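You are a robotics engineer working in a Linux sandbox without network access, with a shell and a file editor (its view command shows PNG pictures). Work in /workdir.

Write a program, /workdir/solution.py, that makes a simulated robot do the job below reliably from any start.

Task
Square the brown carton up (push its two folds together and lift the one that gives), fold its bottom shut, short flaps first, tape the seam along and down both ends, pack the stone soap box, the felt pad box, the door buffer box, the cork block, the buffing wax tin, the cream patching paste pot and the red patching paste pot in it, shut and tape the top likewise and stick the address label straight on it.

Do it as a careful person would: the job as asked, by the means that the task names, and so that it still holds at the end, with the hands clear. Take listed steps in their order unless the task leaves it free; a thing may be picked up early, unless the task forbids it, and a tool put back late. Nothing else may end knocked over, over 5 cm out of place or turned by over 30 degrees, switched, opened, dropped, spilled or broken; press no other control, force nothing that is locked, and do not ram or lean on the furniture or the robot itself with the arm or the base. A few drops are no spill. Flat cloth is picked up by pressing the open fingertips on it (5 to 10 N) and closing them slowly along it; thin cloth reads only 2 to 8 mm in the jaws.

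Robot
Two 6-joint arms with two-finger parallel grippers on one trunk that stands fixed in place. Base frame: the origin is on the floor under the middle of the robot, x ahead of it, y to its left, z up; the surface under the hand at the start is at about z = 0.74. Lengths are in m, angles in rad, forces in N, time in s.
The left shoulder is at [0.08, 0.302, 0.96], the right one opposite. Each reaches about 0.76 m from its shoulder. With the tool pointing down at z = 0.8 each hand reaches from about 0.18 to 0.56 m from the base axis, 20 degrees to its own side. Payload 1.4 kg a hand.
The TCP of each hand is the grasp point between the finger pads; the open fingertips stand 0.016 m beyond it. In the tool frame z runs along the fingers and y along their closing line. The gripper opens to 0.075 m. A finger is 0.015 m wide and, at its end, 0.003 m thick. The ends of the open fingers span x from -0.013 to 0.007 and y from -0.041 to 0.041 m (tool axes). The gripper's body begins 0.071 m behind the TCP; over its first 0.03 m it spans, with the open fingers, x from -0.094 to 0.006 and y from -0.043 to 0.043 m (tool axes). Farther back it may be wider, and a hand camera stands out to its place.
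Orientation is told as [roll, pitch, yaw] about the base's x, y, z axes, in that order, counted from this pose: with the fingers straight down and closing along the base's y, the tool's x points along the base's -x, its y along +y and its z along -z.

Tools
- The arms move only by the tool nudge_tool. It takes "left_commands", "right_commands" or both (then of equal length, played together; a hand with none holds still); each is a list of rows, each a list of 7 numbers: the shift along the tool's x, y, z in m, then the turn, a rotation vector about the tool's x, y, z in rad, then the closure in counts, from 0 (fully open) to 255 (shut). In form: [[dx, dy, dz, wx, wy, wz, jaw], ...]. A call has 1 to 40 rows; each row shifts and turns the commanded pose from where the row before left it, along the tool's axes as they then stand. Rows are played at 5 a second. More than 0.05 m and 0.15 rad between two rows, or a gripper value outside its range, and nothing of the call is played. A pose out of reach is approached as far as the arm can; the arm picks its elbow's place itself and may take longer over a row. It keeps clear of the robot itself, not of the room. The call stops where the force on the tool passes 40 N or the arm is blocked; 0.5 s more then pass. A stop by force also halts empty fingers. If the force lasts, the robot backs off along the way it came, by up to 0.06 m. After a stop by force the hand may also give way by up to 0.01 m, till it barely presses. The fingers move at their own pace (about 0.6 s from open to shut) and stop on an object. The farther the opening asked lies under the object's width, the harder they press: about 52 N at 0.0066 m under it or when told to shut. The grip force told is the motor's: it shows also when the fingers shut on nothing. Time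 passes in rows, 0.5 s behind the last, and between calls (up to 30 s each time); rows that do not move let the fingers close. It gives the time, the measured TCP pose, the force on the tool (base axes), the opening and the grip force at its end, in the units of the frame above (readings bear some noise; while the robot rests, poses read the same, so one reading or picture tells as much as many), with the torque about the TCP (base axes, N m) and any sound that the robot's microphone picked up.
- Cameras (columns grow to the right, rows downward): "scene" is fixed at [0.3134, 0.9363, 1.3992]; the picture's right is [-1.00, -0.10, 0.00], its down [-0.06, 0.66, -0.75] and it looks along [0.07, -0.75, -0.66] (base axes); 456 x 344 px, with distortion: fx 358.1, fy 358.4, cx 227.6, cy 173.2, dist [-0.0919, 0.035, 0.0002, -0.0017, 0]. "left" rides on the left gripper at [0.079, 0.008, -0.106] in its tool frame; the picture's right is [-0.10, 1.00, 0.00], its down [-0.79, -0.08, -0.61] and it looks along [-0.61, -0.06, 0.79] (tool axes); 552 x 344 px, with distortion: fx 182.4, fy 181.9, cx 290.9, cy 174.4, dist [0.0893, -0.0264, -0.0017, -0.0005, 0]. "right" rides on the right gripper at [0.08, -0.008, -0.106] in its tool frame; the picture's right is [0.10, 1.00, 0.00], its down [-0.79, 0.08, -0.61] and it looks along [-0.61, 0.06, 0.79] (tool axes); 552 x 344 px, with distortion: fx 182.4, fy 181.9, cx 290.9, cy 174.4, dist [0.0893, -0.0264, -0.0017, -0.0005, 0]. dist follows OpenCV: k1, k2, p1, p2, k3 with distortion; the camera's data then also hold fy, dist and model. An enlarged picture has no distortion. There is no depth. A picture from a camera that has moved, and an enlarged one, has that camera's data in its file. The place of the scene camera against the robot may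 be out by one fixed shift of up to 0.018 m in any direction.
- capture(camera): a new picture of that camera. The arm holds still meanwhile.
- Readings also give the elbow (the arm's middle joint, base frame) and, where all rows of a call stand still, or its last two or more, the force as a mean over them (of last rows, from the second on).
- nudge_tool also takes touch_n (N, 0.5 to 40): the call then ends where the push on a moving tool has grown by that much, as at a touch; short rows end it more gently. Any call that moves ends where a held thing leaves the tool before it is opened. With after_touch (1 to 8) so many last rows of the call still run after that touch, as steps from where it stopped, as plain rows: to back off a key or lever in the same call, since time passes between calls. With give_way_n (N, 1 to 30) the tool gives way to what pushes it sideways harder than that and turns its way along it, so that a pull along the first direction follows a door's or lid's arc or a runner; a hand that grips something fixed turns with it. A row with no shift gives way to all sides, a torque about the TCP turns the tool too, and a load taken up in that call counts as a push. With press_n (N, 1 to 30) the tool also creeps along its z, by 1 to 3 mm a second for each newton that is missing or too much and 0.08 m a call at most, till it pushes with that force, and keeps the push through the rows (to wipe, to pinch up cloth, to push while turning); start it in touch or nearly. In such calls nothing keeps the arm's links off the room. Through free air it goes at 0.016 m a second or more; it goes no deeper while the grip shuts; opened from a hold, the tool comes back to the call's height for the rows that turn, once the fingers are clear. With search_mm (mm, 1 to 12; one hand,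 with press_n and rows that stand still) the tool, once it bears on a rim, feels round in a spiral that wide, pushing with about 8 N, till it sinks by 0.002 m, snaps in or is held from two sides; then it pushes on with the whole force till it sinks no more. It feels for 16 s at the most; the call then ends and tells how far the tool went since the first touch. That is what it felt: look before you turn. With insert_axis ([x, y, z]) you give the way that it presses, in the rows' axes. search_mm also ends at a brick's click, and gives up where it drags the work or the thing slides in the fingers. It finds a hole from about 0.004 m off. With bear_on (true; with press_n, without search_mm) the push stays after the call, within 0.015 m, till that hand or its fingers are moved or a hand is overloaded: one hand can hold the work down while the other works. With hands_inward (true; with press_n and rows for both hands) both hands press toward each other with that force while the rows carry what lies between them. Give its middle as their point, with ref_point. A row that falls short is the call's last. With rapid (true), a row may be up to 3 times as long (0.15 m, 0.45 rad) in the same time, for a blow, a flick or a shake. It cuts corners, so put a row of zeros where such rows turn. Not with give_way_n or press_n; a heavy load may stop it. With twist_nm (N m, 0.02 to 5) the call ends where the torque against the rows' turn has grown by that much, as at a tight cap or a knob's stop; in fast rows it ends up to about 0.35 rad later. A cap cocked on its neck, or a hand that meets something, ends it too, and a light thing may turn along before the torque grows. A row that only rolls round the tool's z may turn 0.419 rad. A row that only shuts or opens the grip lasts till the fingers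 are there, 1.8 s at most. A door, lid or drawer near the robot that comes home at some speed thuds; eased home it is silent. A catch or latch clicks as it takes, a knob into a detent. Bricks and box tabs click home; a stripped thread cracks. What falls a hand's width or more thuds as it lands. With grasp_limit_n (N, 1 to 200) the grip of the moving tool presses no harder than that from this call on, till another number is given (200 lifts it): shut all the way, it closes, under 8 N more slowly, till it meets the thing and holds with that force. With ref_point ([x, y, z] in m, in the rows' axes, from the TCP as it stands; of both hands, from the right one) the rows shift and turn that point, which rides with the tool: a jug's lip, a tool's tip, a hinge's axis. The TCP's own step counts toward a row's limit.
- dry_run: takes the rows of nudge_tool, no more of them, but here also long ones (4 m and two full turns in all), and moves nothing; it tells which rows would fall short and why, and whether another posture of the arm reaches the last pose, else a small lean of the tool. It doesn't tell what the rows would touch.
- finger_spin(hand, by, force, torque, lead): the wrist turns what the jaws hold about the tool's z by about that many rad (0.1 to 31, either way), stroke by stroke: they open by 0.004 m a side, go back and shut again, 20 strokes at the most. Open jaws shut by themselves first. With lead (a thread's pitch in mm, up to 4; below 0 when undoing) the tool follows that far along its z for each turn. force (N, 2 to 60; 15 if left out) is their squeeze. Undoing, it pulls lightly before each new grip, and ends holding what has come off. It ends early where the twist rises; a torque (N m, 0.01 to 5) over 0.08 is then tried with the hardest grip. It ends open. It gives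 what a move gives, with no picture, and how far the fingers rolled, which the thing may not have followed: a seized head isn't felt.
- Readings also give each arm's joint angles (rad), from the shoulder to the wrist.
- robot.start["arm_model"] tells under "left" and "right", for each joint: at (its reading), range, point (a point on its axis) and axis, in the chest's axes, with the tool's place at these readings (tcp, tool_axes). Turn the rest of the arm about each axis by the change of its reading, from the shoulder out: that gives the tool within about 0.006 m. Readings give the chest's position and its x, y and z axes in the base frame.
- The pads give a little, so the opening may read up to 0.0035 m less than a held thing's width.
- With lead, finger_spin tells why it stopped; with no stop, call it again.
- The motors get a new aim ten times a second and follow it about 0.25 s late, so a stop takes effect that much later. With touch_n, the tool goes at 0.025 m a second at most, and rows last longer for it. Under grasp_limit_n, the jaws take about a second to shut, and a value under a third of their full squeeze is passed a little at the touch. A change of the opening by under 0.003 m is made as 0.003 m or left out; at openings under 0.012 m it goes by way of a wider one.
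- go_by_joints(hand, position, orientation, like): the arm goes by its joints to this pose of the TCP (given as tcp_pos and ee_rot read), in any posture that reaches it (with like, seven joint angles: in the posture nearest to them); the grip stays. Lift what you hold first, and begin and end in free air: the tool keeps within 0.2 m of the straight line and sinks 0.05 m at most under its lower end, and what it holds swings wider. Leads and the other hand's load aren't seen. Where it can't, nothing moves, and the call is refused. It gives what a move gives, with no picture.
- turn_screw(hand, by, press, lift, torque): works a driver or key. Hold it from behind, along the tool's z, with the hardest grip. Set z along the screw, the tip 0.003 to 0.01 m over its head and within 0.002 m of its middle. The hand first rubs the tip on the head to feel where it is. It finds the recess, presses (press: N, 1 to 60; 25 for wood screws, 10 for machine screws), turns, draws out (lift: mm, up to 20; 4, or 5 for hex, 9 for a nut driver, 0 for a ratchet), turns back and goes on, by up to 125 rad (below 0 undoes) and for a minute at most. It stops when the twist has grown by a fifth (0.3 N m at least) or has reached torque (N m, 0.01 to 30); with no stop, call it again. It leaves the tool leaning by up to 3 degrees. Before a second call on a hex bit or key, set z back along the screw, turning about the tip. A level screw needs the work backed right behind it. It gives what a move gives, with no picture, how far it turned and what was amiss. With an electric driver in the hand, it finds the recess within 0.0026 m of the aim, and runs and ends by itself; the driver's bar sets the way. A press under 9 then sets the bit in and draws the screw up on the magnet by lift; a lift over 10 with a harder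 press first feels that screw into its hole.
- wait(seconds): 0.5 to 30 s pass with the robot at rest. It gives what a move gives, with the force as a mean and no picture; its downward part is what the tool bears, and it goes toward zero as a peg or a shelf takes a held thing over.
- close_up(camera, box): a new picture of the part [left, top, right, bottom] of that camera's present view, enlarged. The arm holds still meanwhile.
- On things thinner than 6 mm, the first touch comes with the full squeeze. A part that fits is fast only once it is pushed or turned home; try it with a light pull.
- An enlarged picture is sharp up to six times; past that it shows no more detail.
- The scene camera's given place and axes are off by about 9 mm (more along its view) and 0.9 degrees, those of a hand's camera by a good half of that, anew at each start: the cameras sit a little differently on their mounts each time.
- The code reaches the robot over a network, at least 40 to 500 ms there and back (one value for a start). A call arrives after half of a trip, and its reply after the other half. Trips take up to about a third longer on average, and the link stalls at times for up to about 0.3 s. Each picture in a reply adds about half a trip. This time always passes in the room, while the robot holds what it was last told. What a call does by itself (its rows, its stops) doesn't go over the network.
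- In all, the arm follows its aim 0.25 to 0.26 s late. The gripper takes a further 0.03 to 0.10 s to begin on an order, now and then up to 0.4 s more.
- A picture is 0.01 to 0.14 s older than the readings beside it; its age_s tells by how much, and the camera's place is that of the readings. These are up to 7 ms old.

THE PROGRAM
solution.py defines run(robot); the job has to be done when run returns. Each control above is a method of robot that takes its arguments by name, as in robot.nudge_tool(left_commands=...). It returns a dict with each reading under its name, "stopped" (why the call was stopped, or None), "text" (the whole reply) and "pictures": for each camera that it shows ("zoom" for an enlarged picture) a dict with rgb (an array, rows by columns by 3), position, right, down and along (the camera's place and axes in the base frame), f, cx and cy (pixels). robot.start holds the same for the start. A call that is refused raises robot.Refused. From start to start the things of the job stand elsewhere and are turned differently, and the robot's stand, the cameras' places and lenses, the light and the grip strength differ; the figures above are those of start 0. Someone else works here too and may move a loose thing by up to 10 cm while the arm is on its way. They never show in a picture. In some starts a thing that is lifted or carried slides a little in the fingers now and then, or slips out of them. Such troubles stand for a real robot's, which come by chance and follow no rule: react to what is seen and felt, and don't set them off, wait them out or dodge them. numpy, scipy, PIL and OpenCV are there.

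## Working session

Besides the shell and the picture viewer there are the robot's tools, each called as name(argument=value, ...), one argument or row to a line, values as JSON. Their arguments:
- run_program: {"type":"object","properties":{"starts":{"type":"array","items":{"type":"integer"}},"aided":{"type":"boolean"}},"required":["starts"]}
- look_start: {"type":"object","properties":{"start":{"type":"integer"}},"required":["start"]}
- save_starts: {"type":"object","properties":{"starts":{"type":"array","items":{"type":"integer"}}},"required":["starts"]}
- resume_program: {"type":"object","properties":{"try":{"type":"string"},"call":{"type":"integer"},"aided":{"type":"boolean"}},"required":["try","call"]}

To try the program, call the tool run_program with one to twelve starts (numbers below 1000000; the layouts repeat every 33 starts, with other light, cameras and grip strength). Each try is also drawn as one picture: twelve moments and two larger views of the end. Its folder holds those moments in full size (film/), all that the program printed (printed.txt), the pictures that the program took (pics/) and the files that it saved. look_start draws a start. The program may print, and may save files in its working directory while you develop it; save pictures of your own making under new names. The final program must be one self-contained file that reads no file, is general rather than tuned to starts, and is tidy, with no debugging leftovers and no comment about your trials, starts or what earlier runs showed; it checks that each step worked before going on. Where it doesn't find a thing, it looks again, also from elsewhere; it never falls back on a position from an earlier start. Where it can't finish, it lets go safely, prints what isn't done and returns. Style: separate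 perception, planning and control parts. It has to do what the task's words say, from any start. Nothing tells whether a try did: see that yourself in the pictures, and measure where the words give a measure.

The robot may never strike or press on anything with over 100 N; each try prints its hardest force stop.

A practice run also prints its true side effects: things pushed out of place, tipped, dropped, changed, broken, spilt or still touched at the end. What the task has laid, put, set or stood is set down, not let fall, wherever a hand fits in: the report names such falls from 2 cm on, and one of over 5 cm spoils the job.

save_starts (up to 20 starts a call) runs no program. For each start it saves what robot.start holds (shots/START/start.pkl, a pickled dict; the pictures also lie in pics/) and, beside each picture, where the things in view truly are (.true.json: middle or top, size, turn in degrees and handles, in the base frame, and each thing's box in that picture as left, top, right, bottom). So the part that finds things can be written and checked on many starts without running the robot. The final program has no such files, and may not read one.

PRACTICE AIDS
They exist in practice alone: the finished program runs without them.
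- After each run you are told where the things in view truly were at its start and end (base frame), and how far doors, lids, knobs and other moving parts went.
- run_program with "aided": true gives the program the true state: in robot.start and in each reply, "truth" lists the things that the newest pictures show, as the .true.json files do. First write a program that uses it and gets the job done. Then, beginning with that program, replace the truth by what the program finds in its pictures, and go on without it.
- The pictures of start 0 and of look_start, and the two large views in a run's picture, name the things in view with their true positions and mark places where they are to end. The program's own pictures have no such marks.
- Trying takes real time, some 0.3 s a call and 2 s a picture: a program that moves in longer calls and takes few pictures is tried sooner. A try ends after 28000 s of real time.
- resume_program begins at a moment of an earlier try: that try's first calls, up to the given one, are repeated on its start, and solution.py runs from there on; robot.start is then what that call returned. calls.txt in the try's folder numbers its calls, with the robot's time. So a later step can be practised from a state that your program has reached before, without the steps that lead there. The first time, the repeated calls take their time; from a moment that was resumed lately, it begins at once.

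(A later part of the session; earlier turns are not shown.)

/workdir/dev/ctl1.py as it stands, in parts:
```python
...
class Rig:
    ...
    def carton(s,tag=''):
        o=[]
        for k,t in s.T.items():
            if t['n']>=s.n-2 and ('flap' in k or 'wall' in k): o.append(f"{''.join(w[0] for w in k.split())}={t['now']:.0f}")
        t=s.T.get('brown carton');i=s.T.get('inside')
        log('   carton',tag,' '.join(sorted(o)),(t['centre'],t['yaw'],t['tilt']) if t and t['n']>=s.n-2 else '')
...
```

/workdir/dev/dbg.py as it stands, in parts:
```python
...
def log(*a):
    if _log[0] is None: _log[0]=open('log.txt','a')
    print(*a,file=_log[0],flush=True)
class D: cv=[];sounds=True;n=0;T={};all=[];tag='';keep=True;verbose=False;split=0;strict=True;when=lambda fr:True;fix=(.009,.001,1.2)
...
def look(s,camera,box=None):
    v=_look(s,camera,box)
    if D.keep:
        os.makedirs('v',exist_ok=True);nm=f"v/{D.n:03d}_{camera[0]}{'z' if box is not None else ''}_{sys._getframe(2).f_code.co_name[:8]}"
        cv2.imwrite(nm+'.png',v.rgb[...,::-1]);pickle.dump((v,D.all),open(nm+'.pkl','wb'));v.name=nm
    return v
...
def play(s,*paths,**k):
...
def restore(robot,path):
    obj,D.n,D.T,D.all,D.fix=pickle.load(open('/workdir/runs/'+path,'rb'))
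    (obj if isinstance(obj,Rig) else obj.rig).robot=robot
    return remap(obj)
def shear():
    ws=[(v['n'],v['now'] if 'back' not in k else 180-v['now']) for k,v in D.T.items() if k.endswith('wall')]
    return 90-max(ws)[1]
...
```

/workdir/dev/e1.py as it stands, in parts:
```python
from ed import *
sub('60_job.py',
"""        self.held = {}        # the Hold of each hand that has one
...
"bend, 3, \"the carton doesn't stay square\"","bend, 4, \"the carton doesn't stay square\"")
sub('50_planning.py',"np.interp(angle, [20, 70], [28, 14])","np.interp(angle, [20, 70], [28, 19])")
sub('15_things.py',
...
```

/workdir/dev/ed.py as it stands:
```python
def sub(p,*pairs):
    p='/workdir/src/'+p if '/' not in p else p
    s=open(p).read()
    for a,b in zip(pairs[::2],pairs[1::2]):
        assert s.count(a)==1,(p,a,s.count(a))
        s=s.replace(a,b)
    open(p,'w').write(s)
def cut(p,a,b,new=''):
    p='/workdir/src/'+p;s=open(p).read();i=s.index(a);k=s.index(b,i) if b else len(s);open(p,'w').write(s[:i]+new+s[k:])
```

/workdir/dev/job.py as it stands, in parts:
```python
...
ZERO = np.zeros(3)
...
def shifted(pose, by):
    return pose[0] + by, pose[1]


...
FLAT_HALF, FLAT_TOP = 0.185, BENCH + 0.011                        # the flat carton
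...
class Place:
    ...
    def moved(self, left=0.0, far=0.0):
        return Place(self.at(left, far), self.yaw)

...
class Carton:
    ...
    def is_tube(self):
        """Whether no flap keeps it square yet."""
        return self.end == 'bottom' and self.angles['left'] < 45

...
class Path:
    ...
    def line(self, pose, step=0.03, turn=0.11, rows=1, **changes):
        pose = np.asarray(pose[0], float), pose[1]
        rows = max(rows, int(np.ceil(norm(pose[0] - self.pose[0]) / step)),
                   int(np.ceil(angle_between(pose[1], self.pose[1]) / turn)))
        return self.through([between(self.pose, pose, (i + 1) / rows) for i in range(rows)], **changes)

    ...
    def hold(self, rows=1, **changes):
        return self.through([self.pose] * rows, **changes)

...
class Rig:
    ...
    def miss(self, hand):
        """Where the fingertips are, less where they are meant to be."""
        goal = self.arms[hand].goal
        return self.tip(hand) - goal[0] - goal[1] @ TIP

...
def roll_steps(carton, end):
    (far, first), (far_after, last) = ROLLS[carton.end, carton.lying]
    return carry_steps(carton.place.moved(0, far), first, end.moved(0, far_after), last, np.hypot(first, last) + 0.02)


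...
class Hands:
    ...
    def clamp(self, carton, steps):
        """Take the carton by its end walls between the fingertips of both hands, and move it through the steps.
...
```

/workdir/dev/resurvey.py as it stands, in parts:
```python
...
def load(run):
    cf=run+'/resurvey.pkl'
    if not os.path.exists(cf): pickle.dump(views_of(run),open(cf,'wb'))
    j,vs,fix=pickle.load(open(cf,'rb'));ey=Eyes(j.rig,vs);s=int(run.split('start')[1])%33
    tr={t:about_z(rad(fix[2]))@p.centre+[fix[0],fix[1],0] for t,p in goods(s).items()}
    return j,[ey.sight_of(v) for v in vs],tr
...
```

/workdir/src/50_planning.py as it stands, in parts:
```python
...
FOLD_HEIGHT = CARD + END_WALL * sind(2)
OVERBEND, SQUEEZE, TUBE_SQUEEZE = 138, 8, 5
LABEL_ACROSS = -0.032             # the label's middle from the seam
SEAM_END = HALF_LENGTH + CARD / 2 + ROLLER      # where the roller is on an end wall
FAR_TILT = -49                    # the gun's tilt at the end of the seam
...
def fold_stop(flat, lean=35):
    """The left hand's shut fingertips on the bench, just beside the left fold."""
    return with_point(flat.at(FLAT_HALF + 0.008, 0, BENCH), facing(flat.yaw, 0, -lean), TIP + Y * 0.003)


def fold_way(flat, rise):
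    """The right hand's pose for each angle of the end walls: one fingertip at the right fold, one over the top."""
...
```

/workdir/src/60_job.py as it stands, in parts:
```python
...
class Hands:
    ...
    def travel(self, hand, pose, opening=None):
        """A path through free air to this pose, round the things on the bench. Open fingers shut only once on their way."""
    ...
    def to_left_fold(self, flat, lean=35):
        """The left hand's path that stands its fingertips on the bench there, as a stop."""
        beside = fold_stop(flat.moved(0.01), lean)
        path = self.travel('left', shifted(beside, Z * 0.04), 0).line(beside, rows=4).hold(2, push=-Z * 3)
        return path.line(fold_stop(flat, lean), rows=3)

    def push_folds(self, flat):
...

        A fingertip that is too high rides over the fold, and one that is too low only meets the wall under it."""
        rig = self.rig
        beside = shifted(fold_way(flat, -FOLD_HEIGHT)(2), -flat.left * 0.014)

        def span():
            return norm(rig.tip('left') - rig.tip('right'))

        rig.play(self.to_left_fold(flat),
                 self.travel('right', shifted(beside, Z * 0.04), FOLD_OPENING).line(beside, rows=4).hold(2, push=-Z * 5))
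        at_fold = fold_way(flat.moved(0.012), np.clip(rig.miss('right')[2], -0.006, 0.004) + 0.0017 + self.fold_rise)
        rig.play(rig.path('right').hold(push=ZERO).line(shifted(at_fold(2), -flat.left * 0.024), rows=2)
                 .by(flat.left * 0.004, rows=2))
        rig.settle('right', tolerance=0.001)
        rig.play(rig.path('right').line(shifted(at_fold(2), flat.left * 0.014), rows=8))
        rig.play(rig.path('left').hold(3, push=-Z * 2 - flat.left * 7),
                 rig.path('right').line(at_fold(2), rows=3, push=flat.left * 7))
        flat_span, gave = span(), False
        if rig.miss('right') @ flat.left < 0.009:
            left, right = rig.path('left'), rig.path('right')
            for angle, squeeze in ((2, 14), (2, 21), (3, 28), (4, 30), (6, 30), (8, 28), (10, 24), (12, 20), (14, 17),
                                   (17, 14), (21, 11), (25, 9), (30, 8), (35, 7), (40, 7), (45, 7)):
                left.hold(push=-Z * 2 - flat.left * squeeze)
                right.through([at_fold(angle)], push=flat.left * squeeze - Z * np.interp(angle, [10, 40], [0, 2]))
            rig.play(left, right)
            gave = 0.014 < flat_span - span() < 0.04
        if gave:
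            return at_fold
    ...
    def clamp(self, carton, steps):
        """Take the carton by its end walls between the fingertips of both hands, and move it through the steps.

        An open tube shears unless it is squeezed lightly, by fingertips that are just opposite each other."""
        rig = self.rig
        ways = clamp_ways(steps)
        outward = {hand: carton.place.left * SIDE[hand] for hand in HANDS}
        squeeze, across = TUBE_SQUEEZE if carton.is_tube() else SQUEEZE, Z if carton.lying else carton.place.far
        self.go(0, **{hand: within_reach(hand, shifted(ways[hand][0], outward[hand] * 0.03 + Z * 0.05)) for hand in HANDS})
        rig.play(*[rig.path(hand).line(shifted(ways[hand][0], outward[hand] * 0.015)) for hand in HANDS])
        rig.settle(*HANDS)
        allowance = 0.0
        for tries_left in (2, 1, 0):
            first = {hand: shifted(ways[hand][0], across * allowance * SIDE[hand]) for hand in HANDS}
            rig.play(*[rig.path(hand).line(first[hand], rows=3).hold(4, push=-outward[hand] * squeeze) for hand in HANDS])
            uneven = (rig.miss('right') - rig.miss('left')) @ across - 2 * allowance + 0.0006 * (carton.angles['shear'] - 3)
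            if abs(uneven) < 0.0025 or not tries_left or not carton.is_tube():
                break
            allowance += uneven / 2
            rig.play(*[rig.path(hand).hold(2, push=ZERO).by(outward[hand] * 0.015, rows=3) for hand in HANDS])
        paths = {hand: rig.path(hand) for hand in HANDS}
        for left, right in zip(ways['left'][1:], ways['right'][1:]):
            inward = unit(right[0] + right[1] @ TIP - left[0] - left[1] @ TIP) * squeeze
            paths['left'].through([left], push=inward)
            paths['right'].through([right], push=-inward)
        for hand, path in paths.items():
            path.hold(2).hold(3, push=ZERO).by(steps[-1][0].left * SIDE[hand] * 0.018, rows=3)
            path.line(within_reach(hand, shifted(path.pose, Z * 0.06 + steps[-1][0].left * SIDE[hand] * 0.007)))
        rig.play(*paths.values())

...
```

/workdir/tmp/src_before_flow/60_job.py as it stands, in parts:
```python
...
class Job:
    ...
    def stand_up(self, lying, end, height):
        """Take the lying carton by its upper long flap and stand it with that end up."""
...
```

View /workdir/tmp/m.png

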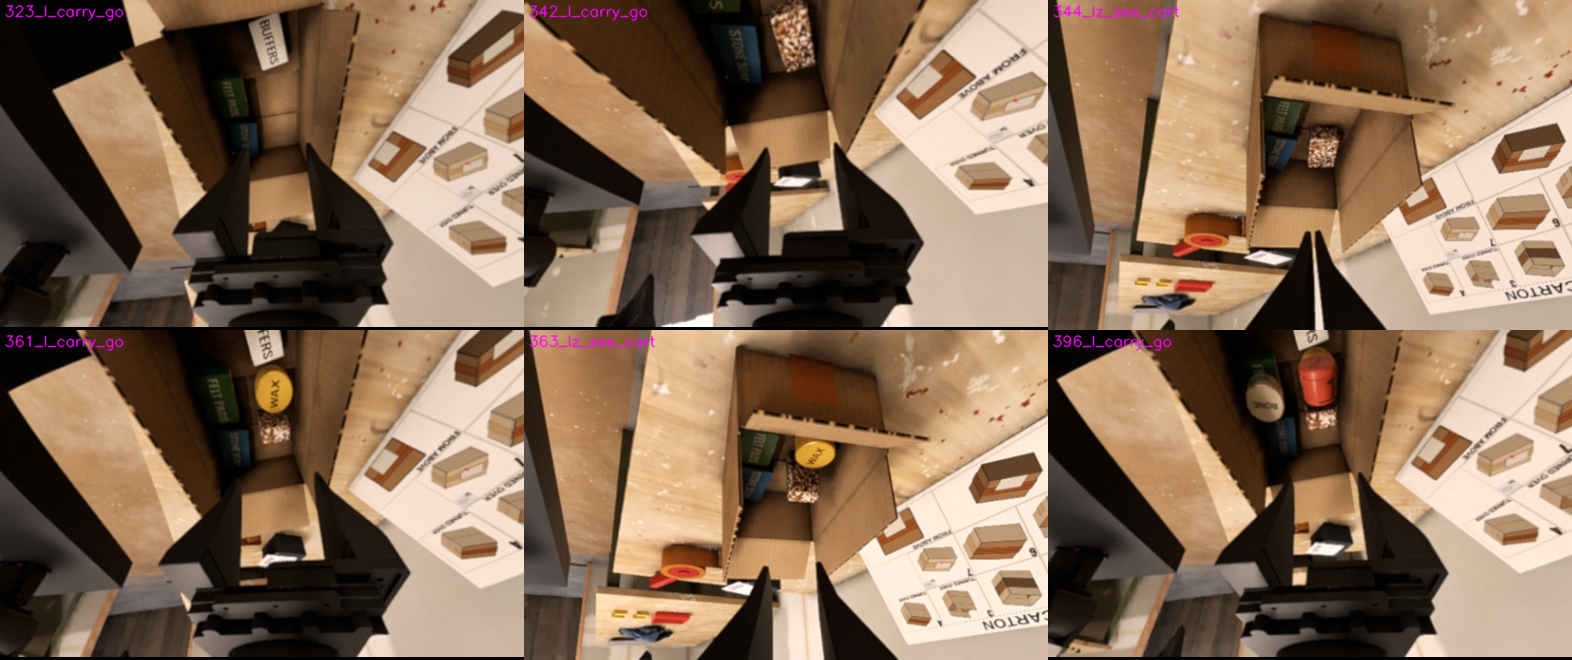

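```bash
cd /workdir/dev; cat > /tmp/e.py <<'E'
from ed import *
sub('60_job.py',
'''        beside = fold_stop(flat.moved(0.01), lean)
        path = self.travel('left', shifted(beside, Z * 0.04), 0).line(beside, rows=4).hold(2, push=-Z * 3)
        return path.line(fold_stop(flat, lean), rows=3)
''','''        stop = fold_stop(flat, lean)
        return self.travel('left', shifted(stop, Z * 0.04), 0).line(stop, rows=4).hold(2, push=-Z * 3)
''',
'''        rig.play(self.to_left_fold(flat),
''','''        rig.play(self.to_left_fold(flat.moved(0.006)),
''',
'''        at_fold = fold_way(flat.moved(0.012), np.clip(rig.miss('right')[2], -0.006, 0.004) + 0.0017 + self.fold_rise)
        rig.play(rig.path('right').hold(push=ZERO).line(shifted(at_fold(2), -flat.left * 0.024), rows=2)
''','''        rise = np.clip(rig.miss('right')[2], -0.006, 0.004) + 0.0015 + self.fold_rise
        at_fold = fold_way(flat.moved(0.018), rise)
        rig.play(rig.path('right').hold(push=ZERO).line(shifted(at_fold(2), -flat.left * 0.03), rows=2)
''',
'''line(shifted(at_fold(2), flat.left * 0.014), rows=8))''','''line(shifted(at_fold(2), flat.left * 0.014), rows=9))''',
'''        flat_span, gave = span(), False
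        if rig.miss('right') @ flat.left < 0.009:
''','''        flat_span, gave, farther = span(), False, rig.miss('right') @ flat.left
        if flat_span > 2 * FLAT_HALF - 0.035:
            at_fold = fold_way(flat.moved(0.018 + farther / 2), rise)
''',
'''            uneven = (rig.miss('right') - rig.miss('left')) @ across - 2 * allowance + 0.0006 * (carton.angles['shear'] - 3)
            if abs(uneven) < 0.0025 or not tries_left or not carton.is_tube():
                break
            allowance += uneven / 2
''','''            uneven = (rig.miss('right') - rig.miss('left')) @ across - 2 * allowance - TUBE_STAGGER
            if abs(uneven) < 0.003 or not tries_left or not carton.is_tube():
                break
            allowance += uneven * 0.4
''')
sub('50_planning.py','OVERBEND, SQUEEZE, TUBE_SQUEEZE = 138, 8, 5\n','OVERBEND, SQUEEZE, TUBE_SQUEEZE = 138, 8, 5\nTUBE_STAGGER = 0.005\n')
E
PYTHONPATH=.:$PYTHONPATH python3 /tmp/e.py && python3 build.py; grep -E "squeeze|see<" ../runs/114*/log.txt | cut -c1-150; grep -E "cork" ../runs/121_start103/log.txt | cut -c1-150
python3 - <<'E'
import pickle,glob,sys
sys.path.insert(0,'/workdir/dev')
from dbg import *
for f in sorted(glob.glob('/workdir/runs/121_start103/v/*_l*.pkl')):
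    v,T=pickle.load(open(f,'rb'));n=int(f.split('/')[-1][:3])
    for t in T:
        if 'cork' in t['name'] and (n<110 or 325<n<365): print(f.split('/')[-1],t['centre'],t['yaw'],t['tilt'],t['size'])
E
echo 0 > /tmp/k
cat > /workdir/solution.py <<'E'
import sys; sys.path.insert(0,'/workdir/dev')
from dbg import *
def run(robot):
    k=int(open('/tmp/k').read());open('/tmp/k','w').write(str(k+1))
    job.TUBE_STAGGER=[.012,.005,.0,.018][k%4];log('stagger',job.TUBE_STAGGER)
    j=restore(robot,'121_start108/ck_02.pkl');c=j.carton
    def each(s,tag,hs):
        kp=D.keep;D.keep=False;s.look('scene');D.keep=kp;log(tag,'W%.0f'%(90-shear()),'t',D.T['brown carton']['tilt'])
    D.each=each;D.split=6;D.verbose={'clamp'};D.when=lambda fr:'paths' in fr.f_locals
    j.stand_up()
E
```

```text
#112 squeeze 6.9 
#114 squeeze 2.6 
#129 t=256 see<turn bottom  (388,-14,18.0) s-2 0.75/e0.59/v0.84 0.34/e0.27/v0.90 err(4,5,1.3) W=86.3 |[319, -34, 866] y-71 t90
label(570,-434,-14.2) stone(346,470,-90.0) gun(487,-246,8.4) cream(421,332,0.0) felt (511,350,-11.1) door (569,495,-22.5) buffi(303,331,0.0) red p(274
#65 still cork bloc 1.01/v1.00 (582,102,12.9) d5,3 z0
#71 lift cork bloc True w44 turn0 p20 r0 a0 s0
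#330 still cork bloc 0.87/v1.00 (428,429,48.4) d12,-5 z4
#335 lift cork bloc True w44 turn0 p30 r0 a0 s-10
ston(-65,-36,7 y-7 t0) felt(15,-42,6 y-1 t4) door(80,31,8 y11 t0) cork(-23,35,26 y3 t90) buff(20,40,6 y-7 t5) patc(10,-39,37 y80 t4) patc(22,35,39 y-8
065_l_still_th.pkl [0.585, 0.089, 0.753] 98.0 0 [0.045, 0.07, 0.026]
076_l_still_th.pkl [0.436, 0.409, 0.753] 137.0 0 [0.045, 0.07, 0.026]
081_l_still_th.pkl [0.436, 0.409, 0.753] 137.0 0 [0.045, 0.07, 0.026]
096_lz_see_cart.pkl [0.436, 0.409, 0.753] 137.0 0 [0.045, 0.07, 0.026]
108_lz_see_cart.pkl [0.436, 0.409, 0.753] 137.0 0 [0.045, 0.07, 0.026]
330_l_still_th.pkl [0.436, 0.409, 0.753] 137.0 0 [0.045, 0.07, 0.026]
342_l_carry_go.pkl [0.474, -0.025, 0.76] 28.0 0 [0.045, 0.07, 0.026]
344_lz_see_cart.pkl [0.474, -0.025, 0.76] 28.0 0 [0.045, 0.07, 0.026]
349_l_still_th.pkl [0.474, -0.025, 0.76] 28.0 0 [0.045, 0.07, 0.026]
361_l_carry_go.pkl [0.462, 0.0, 0.779] 19.0 88 [0.045, 0.07, 0.026]
363_lz_see_cart.pkl [0.462, 0.0, 0.779] 19.0 88 [0.045, 0.07, 0.026]
```

resume_program(
  try="121_start108",
  call=148,
  aided=true,
)

```text
start 108: the program ran to its end; ended at 409 s after 91 calls; force stops 0; side effects: none; picture: runs/122_start108/film.png
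truly, at the start (base frame, m): stone soap box middle [0.429, 0.272, 0.754], turned -140.0 degrees; brown carton inside top [0.454, -0.024, 0.818], turned -98.0 degrees; felt pad box middle [0.559, 0.254, 0.756], turned 136.0 degrees; door buffer box middle [0.51, 0.42, 0.752], turned 135.0 degrees; cork block middle [0.682, 0.232, 0.753], turned 36.0 degrees; buffing wax tin middle [0.374, 0.162, 0.755], turned 38.0 degrees; patching paste pot middle [0.417, 0.404, 0.76], turned 57.0 degrees; patching paste pot middle [0.702, 0.341, 0.76], turned -101.0 degrees; address label middle [0.611, -0.557, 0.815], turned -79.0 degrees; brown carton back bottom flap middle [0.389, -0.166, 0.751], turned to 0.0 degrees (shut 90.0, open 0.0); brown carton front bottom flap middle [0.41, -0.018, 0.742], turned to 0.0 degrees (shut 90.0, open 0.0); brown carton right bottom flap middle [0.388, -0.202, 0.744], turned to -0.0 degrees (shut 90.0, open 0.0); brown carton left bottom flap middle [0.419, 0.016, 0.748], turned to 0.0 degrees (shut 90.0, open 0.0); brown carton back wall middle [0.477, -0.179, 0.751], turned to 178.0 degrees (shut 90.0, open 0.0); brown carton right wall middle [0.472, -0.214, 0.744], turned to 2.0 degrees (shut 90.0, open 0.0); brown carton left wall middle [0.503, 0.005, 0.748], turned to 2.0 degrees (shut 90.0, open 0.0)
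truly, at the end (base frame, m): brown carton middle [0.338, -0.03, 0.866], turned -82.0 degrees; stone soap box middle [0.415, 0.33, 0.754], turned -175.0 degrees; brown carton inside top [0.414, -0.019, 0.911], turned -82.0 degrees; felt pad box middle [0.513, 0.328, 0.756], turned -175.0 degrees; door buffer box middle [0.51, 0.42, 0.752], turned 135.0 degrees; cork block middle [0.764, 0.238, 0.753], turned 42.0 degrees; buffing wax tin middle [0.359, 0.453, 0.755], turned 87.0 degrees; patching paste pot middle [0.417, 0.404, 0.76], turned 57.0 degrees; patching paste pot middle [0.702, 0.341, 0.76], turned -101.0 degrees; address label middle [0.611, -0.557, 0.815], turned -79.0 degrees; brown carton left bottom flap middle [0.396, 0.101, 0.951], turned to -0.0 degrees (shut 90.0, open 0.0); brown carton right bottom flap middle [0.428, -0.12, 0.951], turned to 0.0 degrees (shut 90.0, open 0.0); brown carton front bottom flap middle [0.338, -0.03, 0.955], turned to 0.4 degrees (shut 90.0, open 0.0); brown carton left wall middle [0.396, 0.101, 0.866], turned to 97.7 degrees (shut 90.0, open 0.0); brown carton right wall middle [0.428, -0.12, 0.866], turned to 97.7 degrees (shut 90.0, open 0.0); brown carton back bottom flap middle [0.486, 0.011, 0.955], turned to 0.1 degrees (shut 90.0, open 0.0)
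truly, parts that move: brown carton back bottom flap turns from 90 (shut) to 0 (open) degrees: 0 at the start, 0 to 0.1 on the way, 0.1 at the end; brown carton front bottom flap turns from 90 (shut) to 0 (open) degrees: 0 at the start, 0 to 0.4 on the way, 0.4 at the end; brown carton right bottom flap turns from 90 (shut) to 0 (open) degrees: -0 at the start, -0 to -0 on the way, 0 at the end; brown carton left bottom flap turns from 90 (shut) to 0 (open) degrees: 0 at the start, 0 to 0 on the way, -0 at the end; brown carton back wall turns from 90 (shut) to 0 (open) degrees: 178 at the start, 45 to 178 on the way, 87.6 at the end; brown carton right wall turns from 90 (shut) to 0 (open) degrees: 2 at the start, 2 to 135 on the way, 97.7 at the end; brown carton left wall turns from 90 (shut) to 0 (open) degrees: 2 at the start, 2 to 135 on the way, 97.7 at the end; brown carton back top flap turns from 90 (shut) to 0 (open) degrees: 0 at the start, 0 to 0 on the way, 0 at the end
```

```bash
cd /workdir; cat runs/122*/log.txt | cut -c1-150 | tr '\n' ';'
```

```text
stagger 0.012;#153 squeeze 3.3 ;#155 squeeze 3.1 ;#157 squeeze 8.2 ; .6 W92 t 15; .12 W88 t 0; .18 W88 t 0; .24 W88 t 0; .30 W88 t 0; .36 W88 t 0; .42 W88 t 0; .48 W88 t 0;#176 t=294 see<turn bottom lying (475,42,5.4) s-2 0.39/e0.31/v0.80 0.76/e0.62/v0.90 err(-1,3,-0.4) |[479, 42, 742] y-85 t0;#181 squeeze -3.9 ;#183 squeeze 12.3 ; .6 W94 t 14; .12 W64 t 13; .18 W64 t 25; .24 W64 t 26; .30 W64 t 16; .36 W76 t 0; .42 W76 t 0;#200 t=328 see<turn bottom lying (449,22,10.3) s-16 0.31/e0.25/v0.79 0.71/e0.59/v0.88 err(19,3,-0.3) W=75.7 |[449, 40, 742] y-80 t0;#213 t=373 see<bend bottom lying (443,35,8.0) s4 0.77/e0.62/v0.92 err(-4,2,-0.0) |[446, 31, 742] y-82 t0;#218 squeeze -1.0 ;#220 squeeze 6.1 ;#222 squeeze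 12.3 ; .6 W95 t 15; .12 W96 t 39; .18 W97 t 83; .24 W97 t 90; .30 W98 t 90; .36 W98 t 90; .42 W98 t 90;#239 t=409 see<turn bottom  (419,-2,9.2) s10 0.83/e0.58/v0.83 0.36/e0.23/v0.90 err(-10,3,-0.2) W=97.7 |[348, -23, 866] y-81 t90;
```

```bash
cd /workdir; for d in runs/11[0-3]_* runs/10[5-9]_*; do l=$(sed -n '/CKPT 02/,/CKPT 03/p' $d/log.txt 2>/dev/null| grep -E "squeeze|see<turn|FAILED" | sed -E 's/#[0-9]+ //; s/t=[0-9]+ see<turn bottom +\([^)]*\)/ ->/; s/ [01]\.[0-9]+\/e[^ ]*//g; s/\|.*//; s/squeeze//' | tr '\n' ' '); [ -n "$l" ] && echo "${d#runs/} $l" | cut -c1-150; done; grep -l start79 -r runs/11*/calls.txt 2>/dev/null | head; ls -d runs/*start79; cat runs/113*79/log.txt | tail -30 | cut -c1-170
echo 0 > /tmp/k
cat > /workdir/solution.py <<'E'
import sys; sys.path.insert(0,'/workdir/dev')
from dbg import *
def run(robot):
    k=int(open('/tmp/k').read());open('/tmp/k','w').write(str(k+1))
    job.TUBE_SQUEEZE=7.5;job.TUBE_STAGGER=[.003,-.003,.009][k%3];log('stagger',job.TUBE_STAGGER)
    j=restore(robot,'121_start108/ck_02.pkl');c=j.carton
    def each(s,tag,hs):
        kp=D.keep;D.keep=False;s.look('scene');D.keep=kp;log(tag,'W%.0f'%(90-shear()),'t',D.T['brown carton']['tilt'])
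    D.each=each;D.split=8;D.verbose={'clamp'};D.when=lambda fr:'paths' in fr.f_locals
    j.hands.clamp(c,roll_steps(c,j.stations.fold))
E
```

```text
111_start79 t=247 see<turn bottom lying (344,-34,20.6)  err(-5,5,0.6)   -> s-18 err(20,6,0.5) W=72.6  
111_start80  -> s2 err(-1,2,-0.1)  
111_start81  -> s2 err(-3,2,0.1)  
111_start83  -> s4 err(1,5,0.4)  
runs/111_start79
runs/112_start79
runs/113_start79
runs/114_start79
F 5 dz 0 [np.float64(4.4), np.float64(1.9)]
  sq [ 36  71 117] [  32   73 -110] [-4 -4 -2] [4 5 4] [ 0  6 -3] [-4 -7  0] |[452, 44, 742] y-88 t0
  up [ 40  75 118] [  35   77 -110] [-1 -5 -2] [-1  3 -4] [ 1  4 -4] [ 1 -4 -4] |[386, 41, 835] y-90 t48
   |[450, 43, 742] y-88 t0
F 4 dz 0 [np.float64(1.8)]
  sq [ 31  72 118] [  30   74 -111] [ 2 -3  1] [2 4 3] [-4  4  0] [-6 -6  2] |[450, 43, 742] y-88 t0
  up [ 37  77 118] [  32   79 -111] [ 0 -4 -2] [ 0  3 -4] [-1  3 -4] [ 0 -2 -4] |[378, 40, 838] y-89 t51
   |[442, 46, 742] y-88 t0
F 6 dz 0 [np.float64(0.3)]
  sq [ 29  73 115] [  33   73 -112] [ 2 -5  2] [2 5 3] [-4  6 -1] [-4 -7  1] |[442, 46, 742] y-87 t0
  up [ 34  78 115] [  34   77 -113] [ 1 -5 -1] [ 0  4 -1] [-1  5 -4] [-1 -5 -4] |[369, 42, 842] y-88 t53
   |[430, 46, 742] y-87 t0
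F 8 dz 0 [np.float64(2.9), np.float64(2.4), np.float64(-0.2)]
  sq [ 34  74 113] [  33   74 -113] [-1 -5  1] [3 6 6] [-5  9 -1] [-5 -9  2] |[432, 47, 742] y-86 t0
  up [ 38  76 114] [  36   79 -113] [-2 -5 -1] [ 1  5 -1] [-2  7 -4] [ 1 -6 -4] |[363, 41, 837] y-87 t49
   |[429, 44, 742] y-85 t0
F 5 dz 0.008 [np.float64(0.9), np.float64(6.3)]
  sq [ 32  69 115] [  33   75 -112] [ 3 -5  2] [2 4 1] [-3  5  1] [-4 -6  1] |[431, 44, 742] y-85 t0
  up [ 37  74 117] [  33   80 -112] [ 0 -5 -2] [-1  3 -1] [-1  4 -4] [ 1 -4 -4] |[357, 37, 840] y-87 t52
   |[422, 44, 742] y-85 t0
F 5 dz -0.008 [np.float64(2.4), np.float64(-8.3)]
  sq [ 34  77 109] [  29   69 -119] [ 3 -5  1] [3 5 3] [-5  5  0] [-5 -6  1] W=85.1 |[423, 48, 742] y-86 t0
  up [ 33  74 106] [  31   75 -122] [ 1 -5 -3] [-2  4 -3] [-1  4 -5] [-1 -4 -4] W=79.7 |[402, 50, 834] y-86 t14
   W=80.4 |[419, 52, 742] y-86 t0
```

resume_program(
  try="121_start108",
  call=148,
  aided=true,
)

```text
start 108: the program ran to its end; ended at 281 s after 17 calls; force stops 0; side effects: none; picture: runs/123_start108/film.png
truly, at the start (base frame, m): stone soap box middle [0.429, 0.272, 0.754], turned -140.0 degrees; brown carton inside top [0.454, -0.024, 0.818], turned -98.0 degrees; felt pad box middle [0.559, 0.254, 0.756], turned 136.0 degrees; door buffer box middle [0.51, 0.42, 0.752], turned 135.0 degrees; cork block middle [0.682, 0.232, 0.753], turned 36.0 degrees; buffing wax tin middle [0.374, 0.162, 0.755], turned 38.0 degrees; patching paste pot middle [0.417, 0.404, 0.76], turned 57.0 degrees; patching paste pot middle [0.702, 0.341, 0.76], turned -101.0 degrees; address label middle [0.611, -0.557, 0.815], turned -79.0 degrees; brown carton back bottom flap middle [0.389, -0.166, 0.751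], turned to 0.0 degrees (shut 90.0, open 0.0); brown carton front bottom flap middle [0.41, -0.018, 0.742], turned to 0.0 degrees (shut 90.0, open 0.0); brown carton right bottom flap middle [0.388, -0.202, 0.744], turned to -0.0 degrees (shut 90.0, open 0.0); brown carton left bottom flap middle [0.419, 0.016, 0.748], turned to 0.0 degrees (shut 90.0, open 0.0); brown carton back wall middle [0.477, -0.179, 0.751], turned to 178.0 degrees (shut 90.0, open 0.0); brown carton right wall middle [0.472, -0.214, 0.744], turned to 2.0 degrees (shut 90.0, open 0.0); brown carton left wall middle [0.503, 0.005, 0.748], turned to 2.0 degrees (shut 90.0, open 0.0)
truly, at the end (base frame, m): brown carton middle [0.28, -0.048, 0.866], turned -78.0 degrees; stone soap box middle [0.415, 0.33, 0.754], turned -175.0 degrees; brown carton inside top [0.355, -0.033, 0.911], turned -78.0 degrees; felt pad box middle [0.513, 0.328, 0.756], turned -175.0 degrees; cork block middle [0.764, 0.238, 0.753], turned 42.0 degrees; buffing wax tin middle [0.359, 0.453, 0.755], turned 87.0 degrees; patching paste pot middle [0.417, 0.404, 0.76], turned 57.0 degrees; patching paste pot middle [0.702, 0.341, 0.76], turned -101.0 degrees; address label middle [0.611, -0.557, 0.815], turned -79.0 degrees; brown carton right bottom flap middle [0.378, -0.142, 0.951], turned to -0.0 degrees (shut 90.0, open 0.0); brown carton left bottom flap middle [0.333, 0.077, 0.951], turned to 0.0 degrees (shut 90.0, open 0.0); brown carton right wall middle [0.378, -0.142, 0.866], turned to 90.5 degrees (shut 90.0, open 0.0); brown carton left wall middle [0.333, 0.077, 0.866], turned to 90.5 degrees (shut 90.0, open 0.0); brown carton back bottom flap middle [0.43, -0.016, 0.955], turned to 0.0 degrees (shut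 90.0, open 0.0); brown carton back wall middle [0.43, -0.016, 0.866], turned to 89.5 degrees (shut 90.0, open 0.0); brown carton front bottom flap middle [0.28, -0.048, 0.955], turned to 0.3 degrees (shut 90.0, open 0.0)
truly, parts that move: brown carton back bottom flap turns from 90 (shut) to 0 (open) degrees: 0 at the start, 0 to 0 on the way, 0 at the end; brown carton front bottom flap turns from 90 (shut) to 0 (open) degrees: 0 at the start, 0 to 0.4 on the way, 0.3 at the end; brown carton right bottom flap turns from 90 (shut) to 0 (open) degrees: -0 at the start, -0 to -0 on the way, -0 at the end; brown carton left bottom flap turns from 90 (shut) to 0 (open) degrees: 0 at the start, 0 to 0 on the way, 0 at the end; brown carton back wall turns from 90 (shut) to 0 (open) degrees: 178 at the start, 87.6 to 178 on the way, 89.5 at the end; brown carton right wall turns from 90 (shut) to 0 (open) degrees: 2 at the start, 2 to 92.4 on the way, 90.5 at the end; brown carton left wall turns from 90 (shut) to 0 (open) degrees: 2 at the start, 2 to 92.4 on the way, 90.5 at the end; brown carton back top flap turns from 90 (shut) to 0 (open) degrees: 0 at the start, 0 to 0 on the way, 0 at the end
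```

```bash
cd /workdir; cat runs/123*/log.txt | cut -c1-150 | tr '\n' ';'
```

```text
stagger 0.003;#153 squeeze 3.3 ; .8 W91 t 23; .16 W91 t 107; .24 W91 t 107; .32 W92 t 103; .40 W90 t 90; .48 W90 t 90;
```

```bash
cd /workdir; wc -l src/*.py; cat dev/build.py; cat src/00_head.py; grep -n "TUBE_\|SQUEEZE" src/*.py
```

```text
    18 src/00_head.py
   205 src/10_geometry.py
   171 src/15_things.py
   285 src/20_control.py
   198 src/30_calibration.py
   471 src/40_eyes.py
   498 src/50_planning.py
   370 src/60_job.py
   443 src/70_flow.py
  2659 total
import glob,sys
src=''.join(open(f).read() for f in sorted(glob.glob('/workdir/src/*.py')))
open('/workdir/dev/job.py','w').write(src.rstrip()+'\n')
if 'final' in sys.argv: open('/workdir/solution.py','w').write(src.rstrip()+'\n')
"""Square a flat carton up, shut and tape its bottom, pack it, shut and tape its top and label it.

The file has five parts:
  geometry    small helpers, the arm's kinematics and the sizes of the things
  control     moving the two soft arms to true poses, and taking pictures
  perception  calibrating the arms on the bench's grain and finding the things in pictures
  planning    hand poses for each step and free places on the bench
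  the job     the steps in their order, each checked before the next
"""
import copy
import itertools
import re

import cv2
import numpy as np
from scipy.spatial.distance import cdist
from scipy.spatial.transform import Rotation

src/50_planning.py:30:OVERBEND, SQUEEZE, TUBE_SQUEEZE = 138, 8, 5
src/50_planning.py:31:TUBE_STAGGER = 0.005
src/60_job.py:160:        squeeze, across = TUBE_SQUEEZE if carton.is_tube() else SQUEEZE, Z if carton.lying else carton.place.far
src/60_job.py:168:            uneven = (rig.miss('right') - rig.miss('left')) @ across - 2 * allowance - TUBE_STAGGER
```

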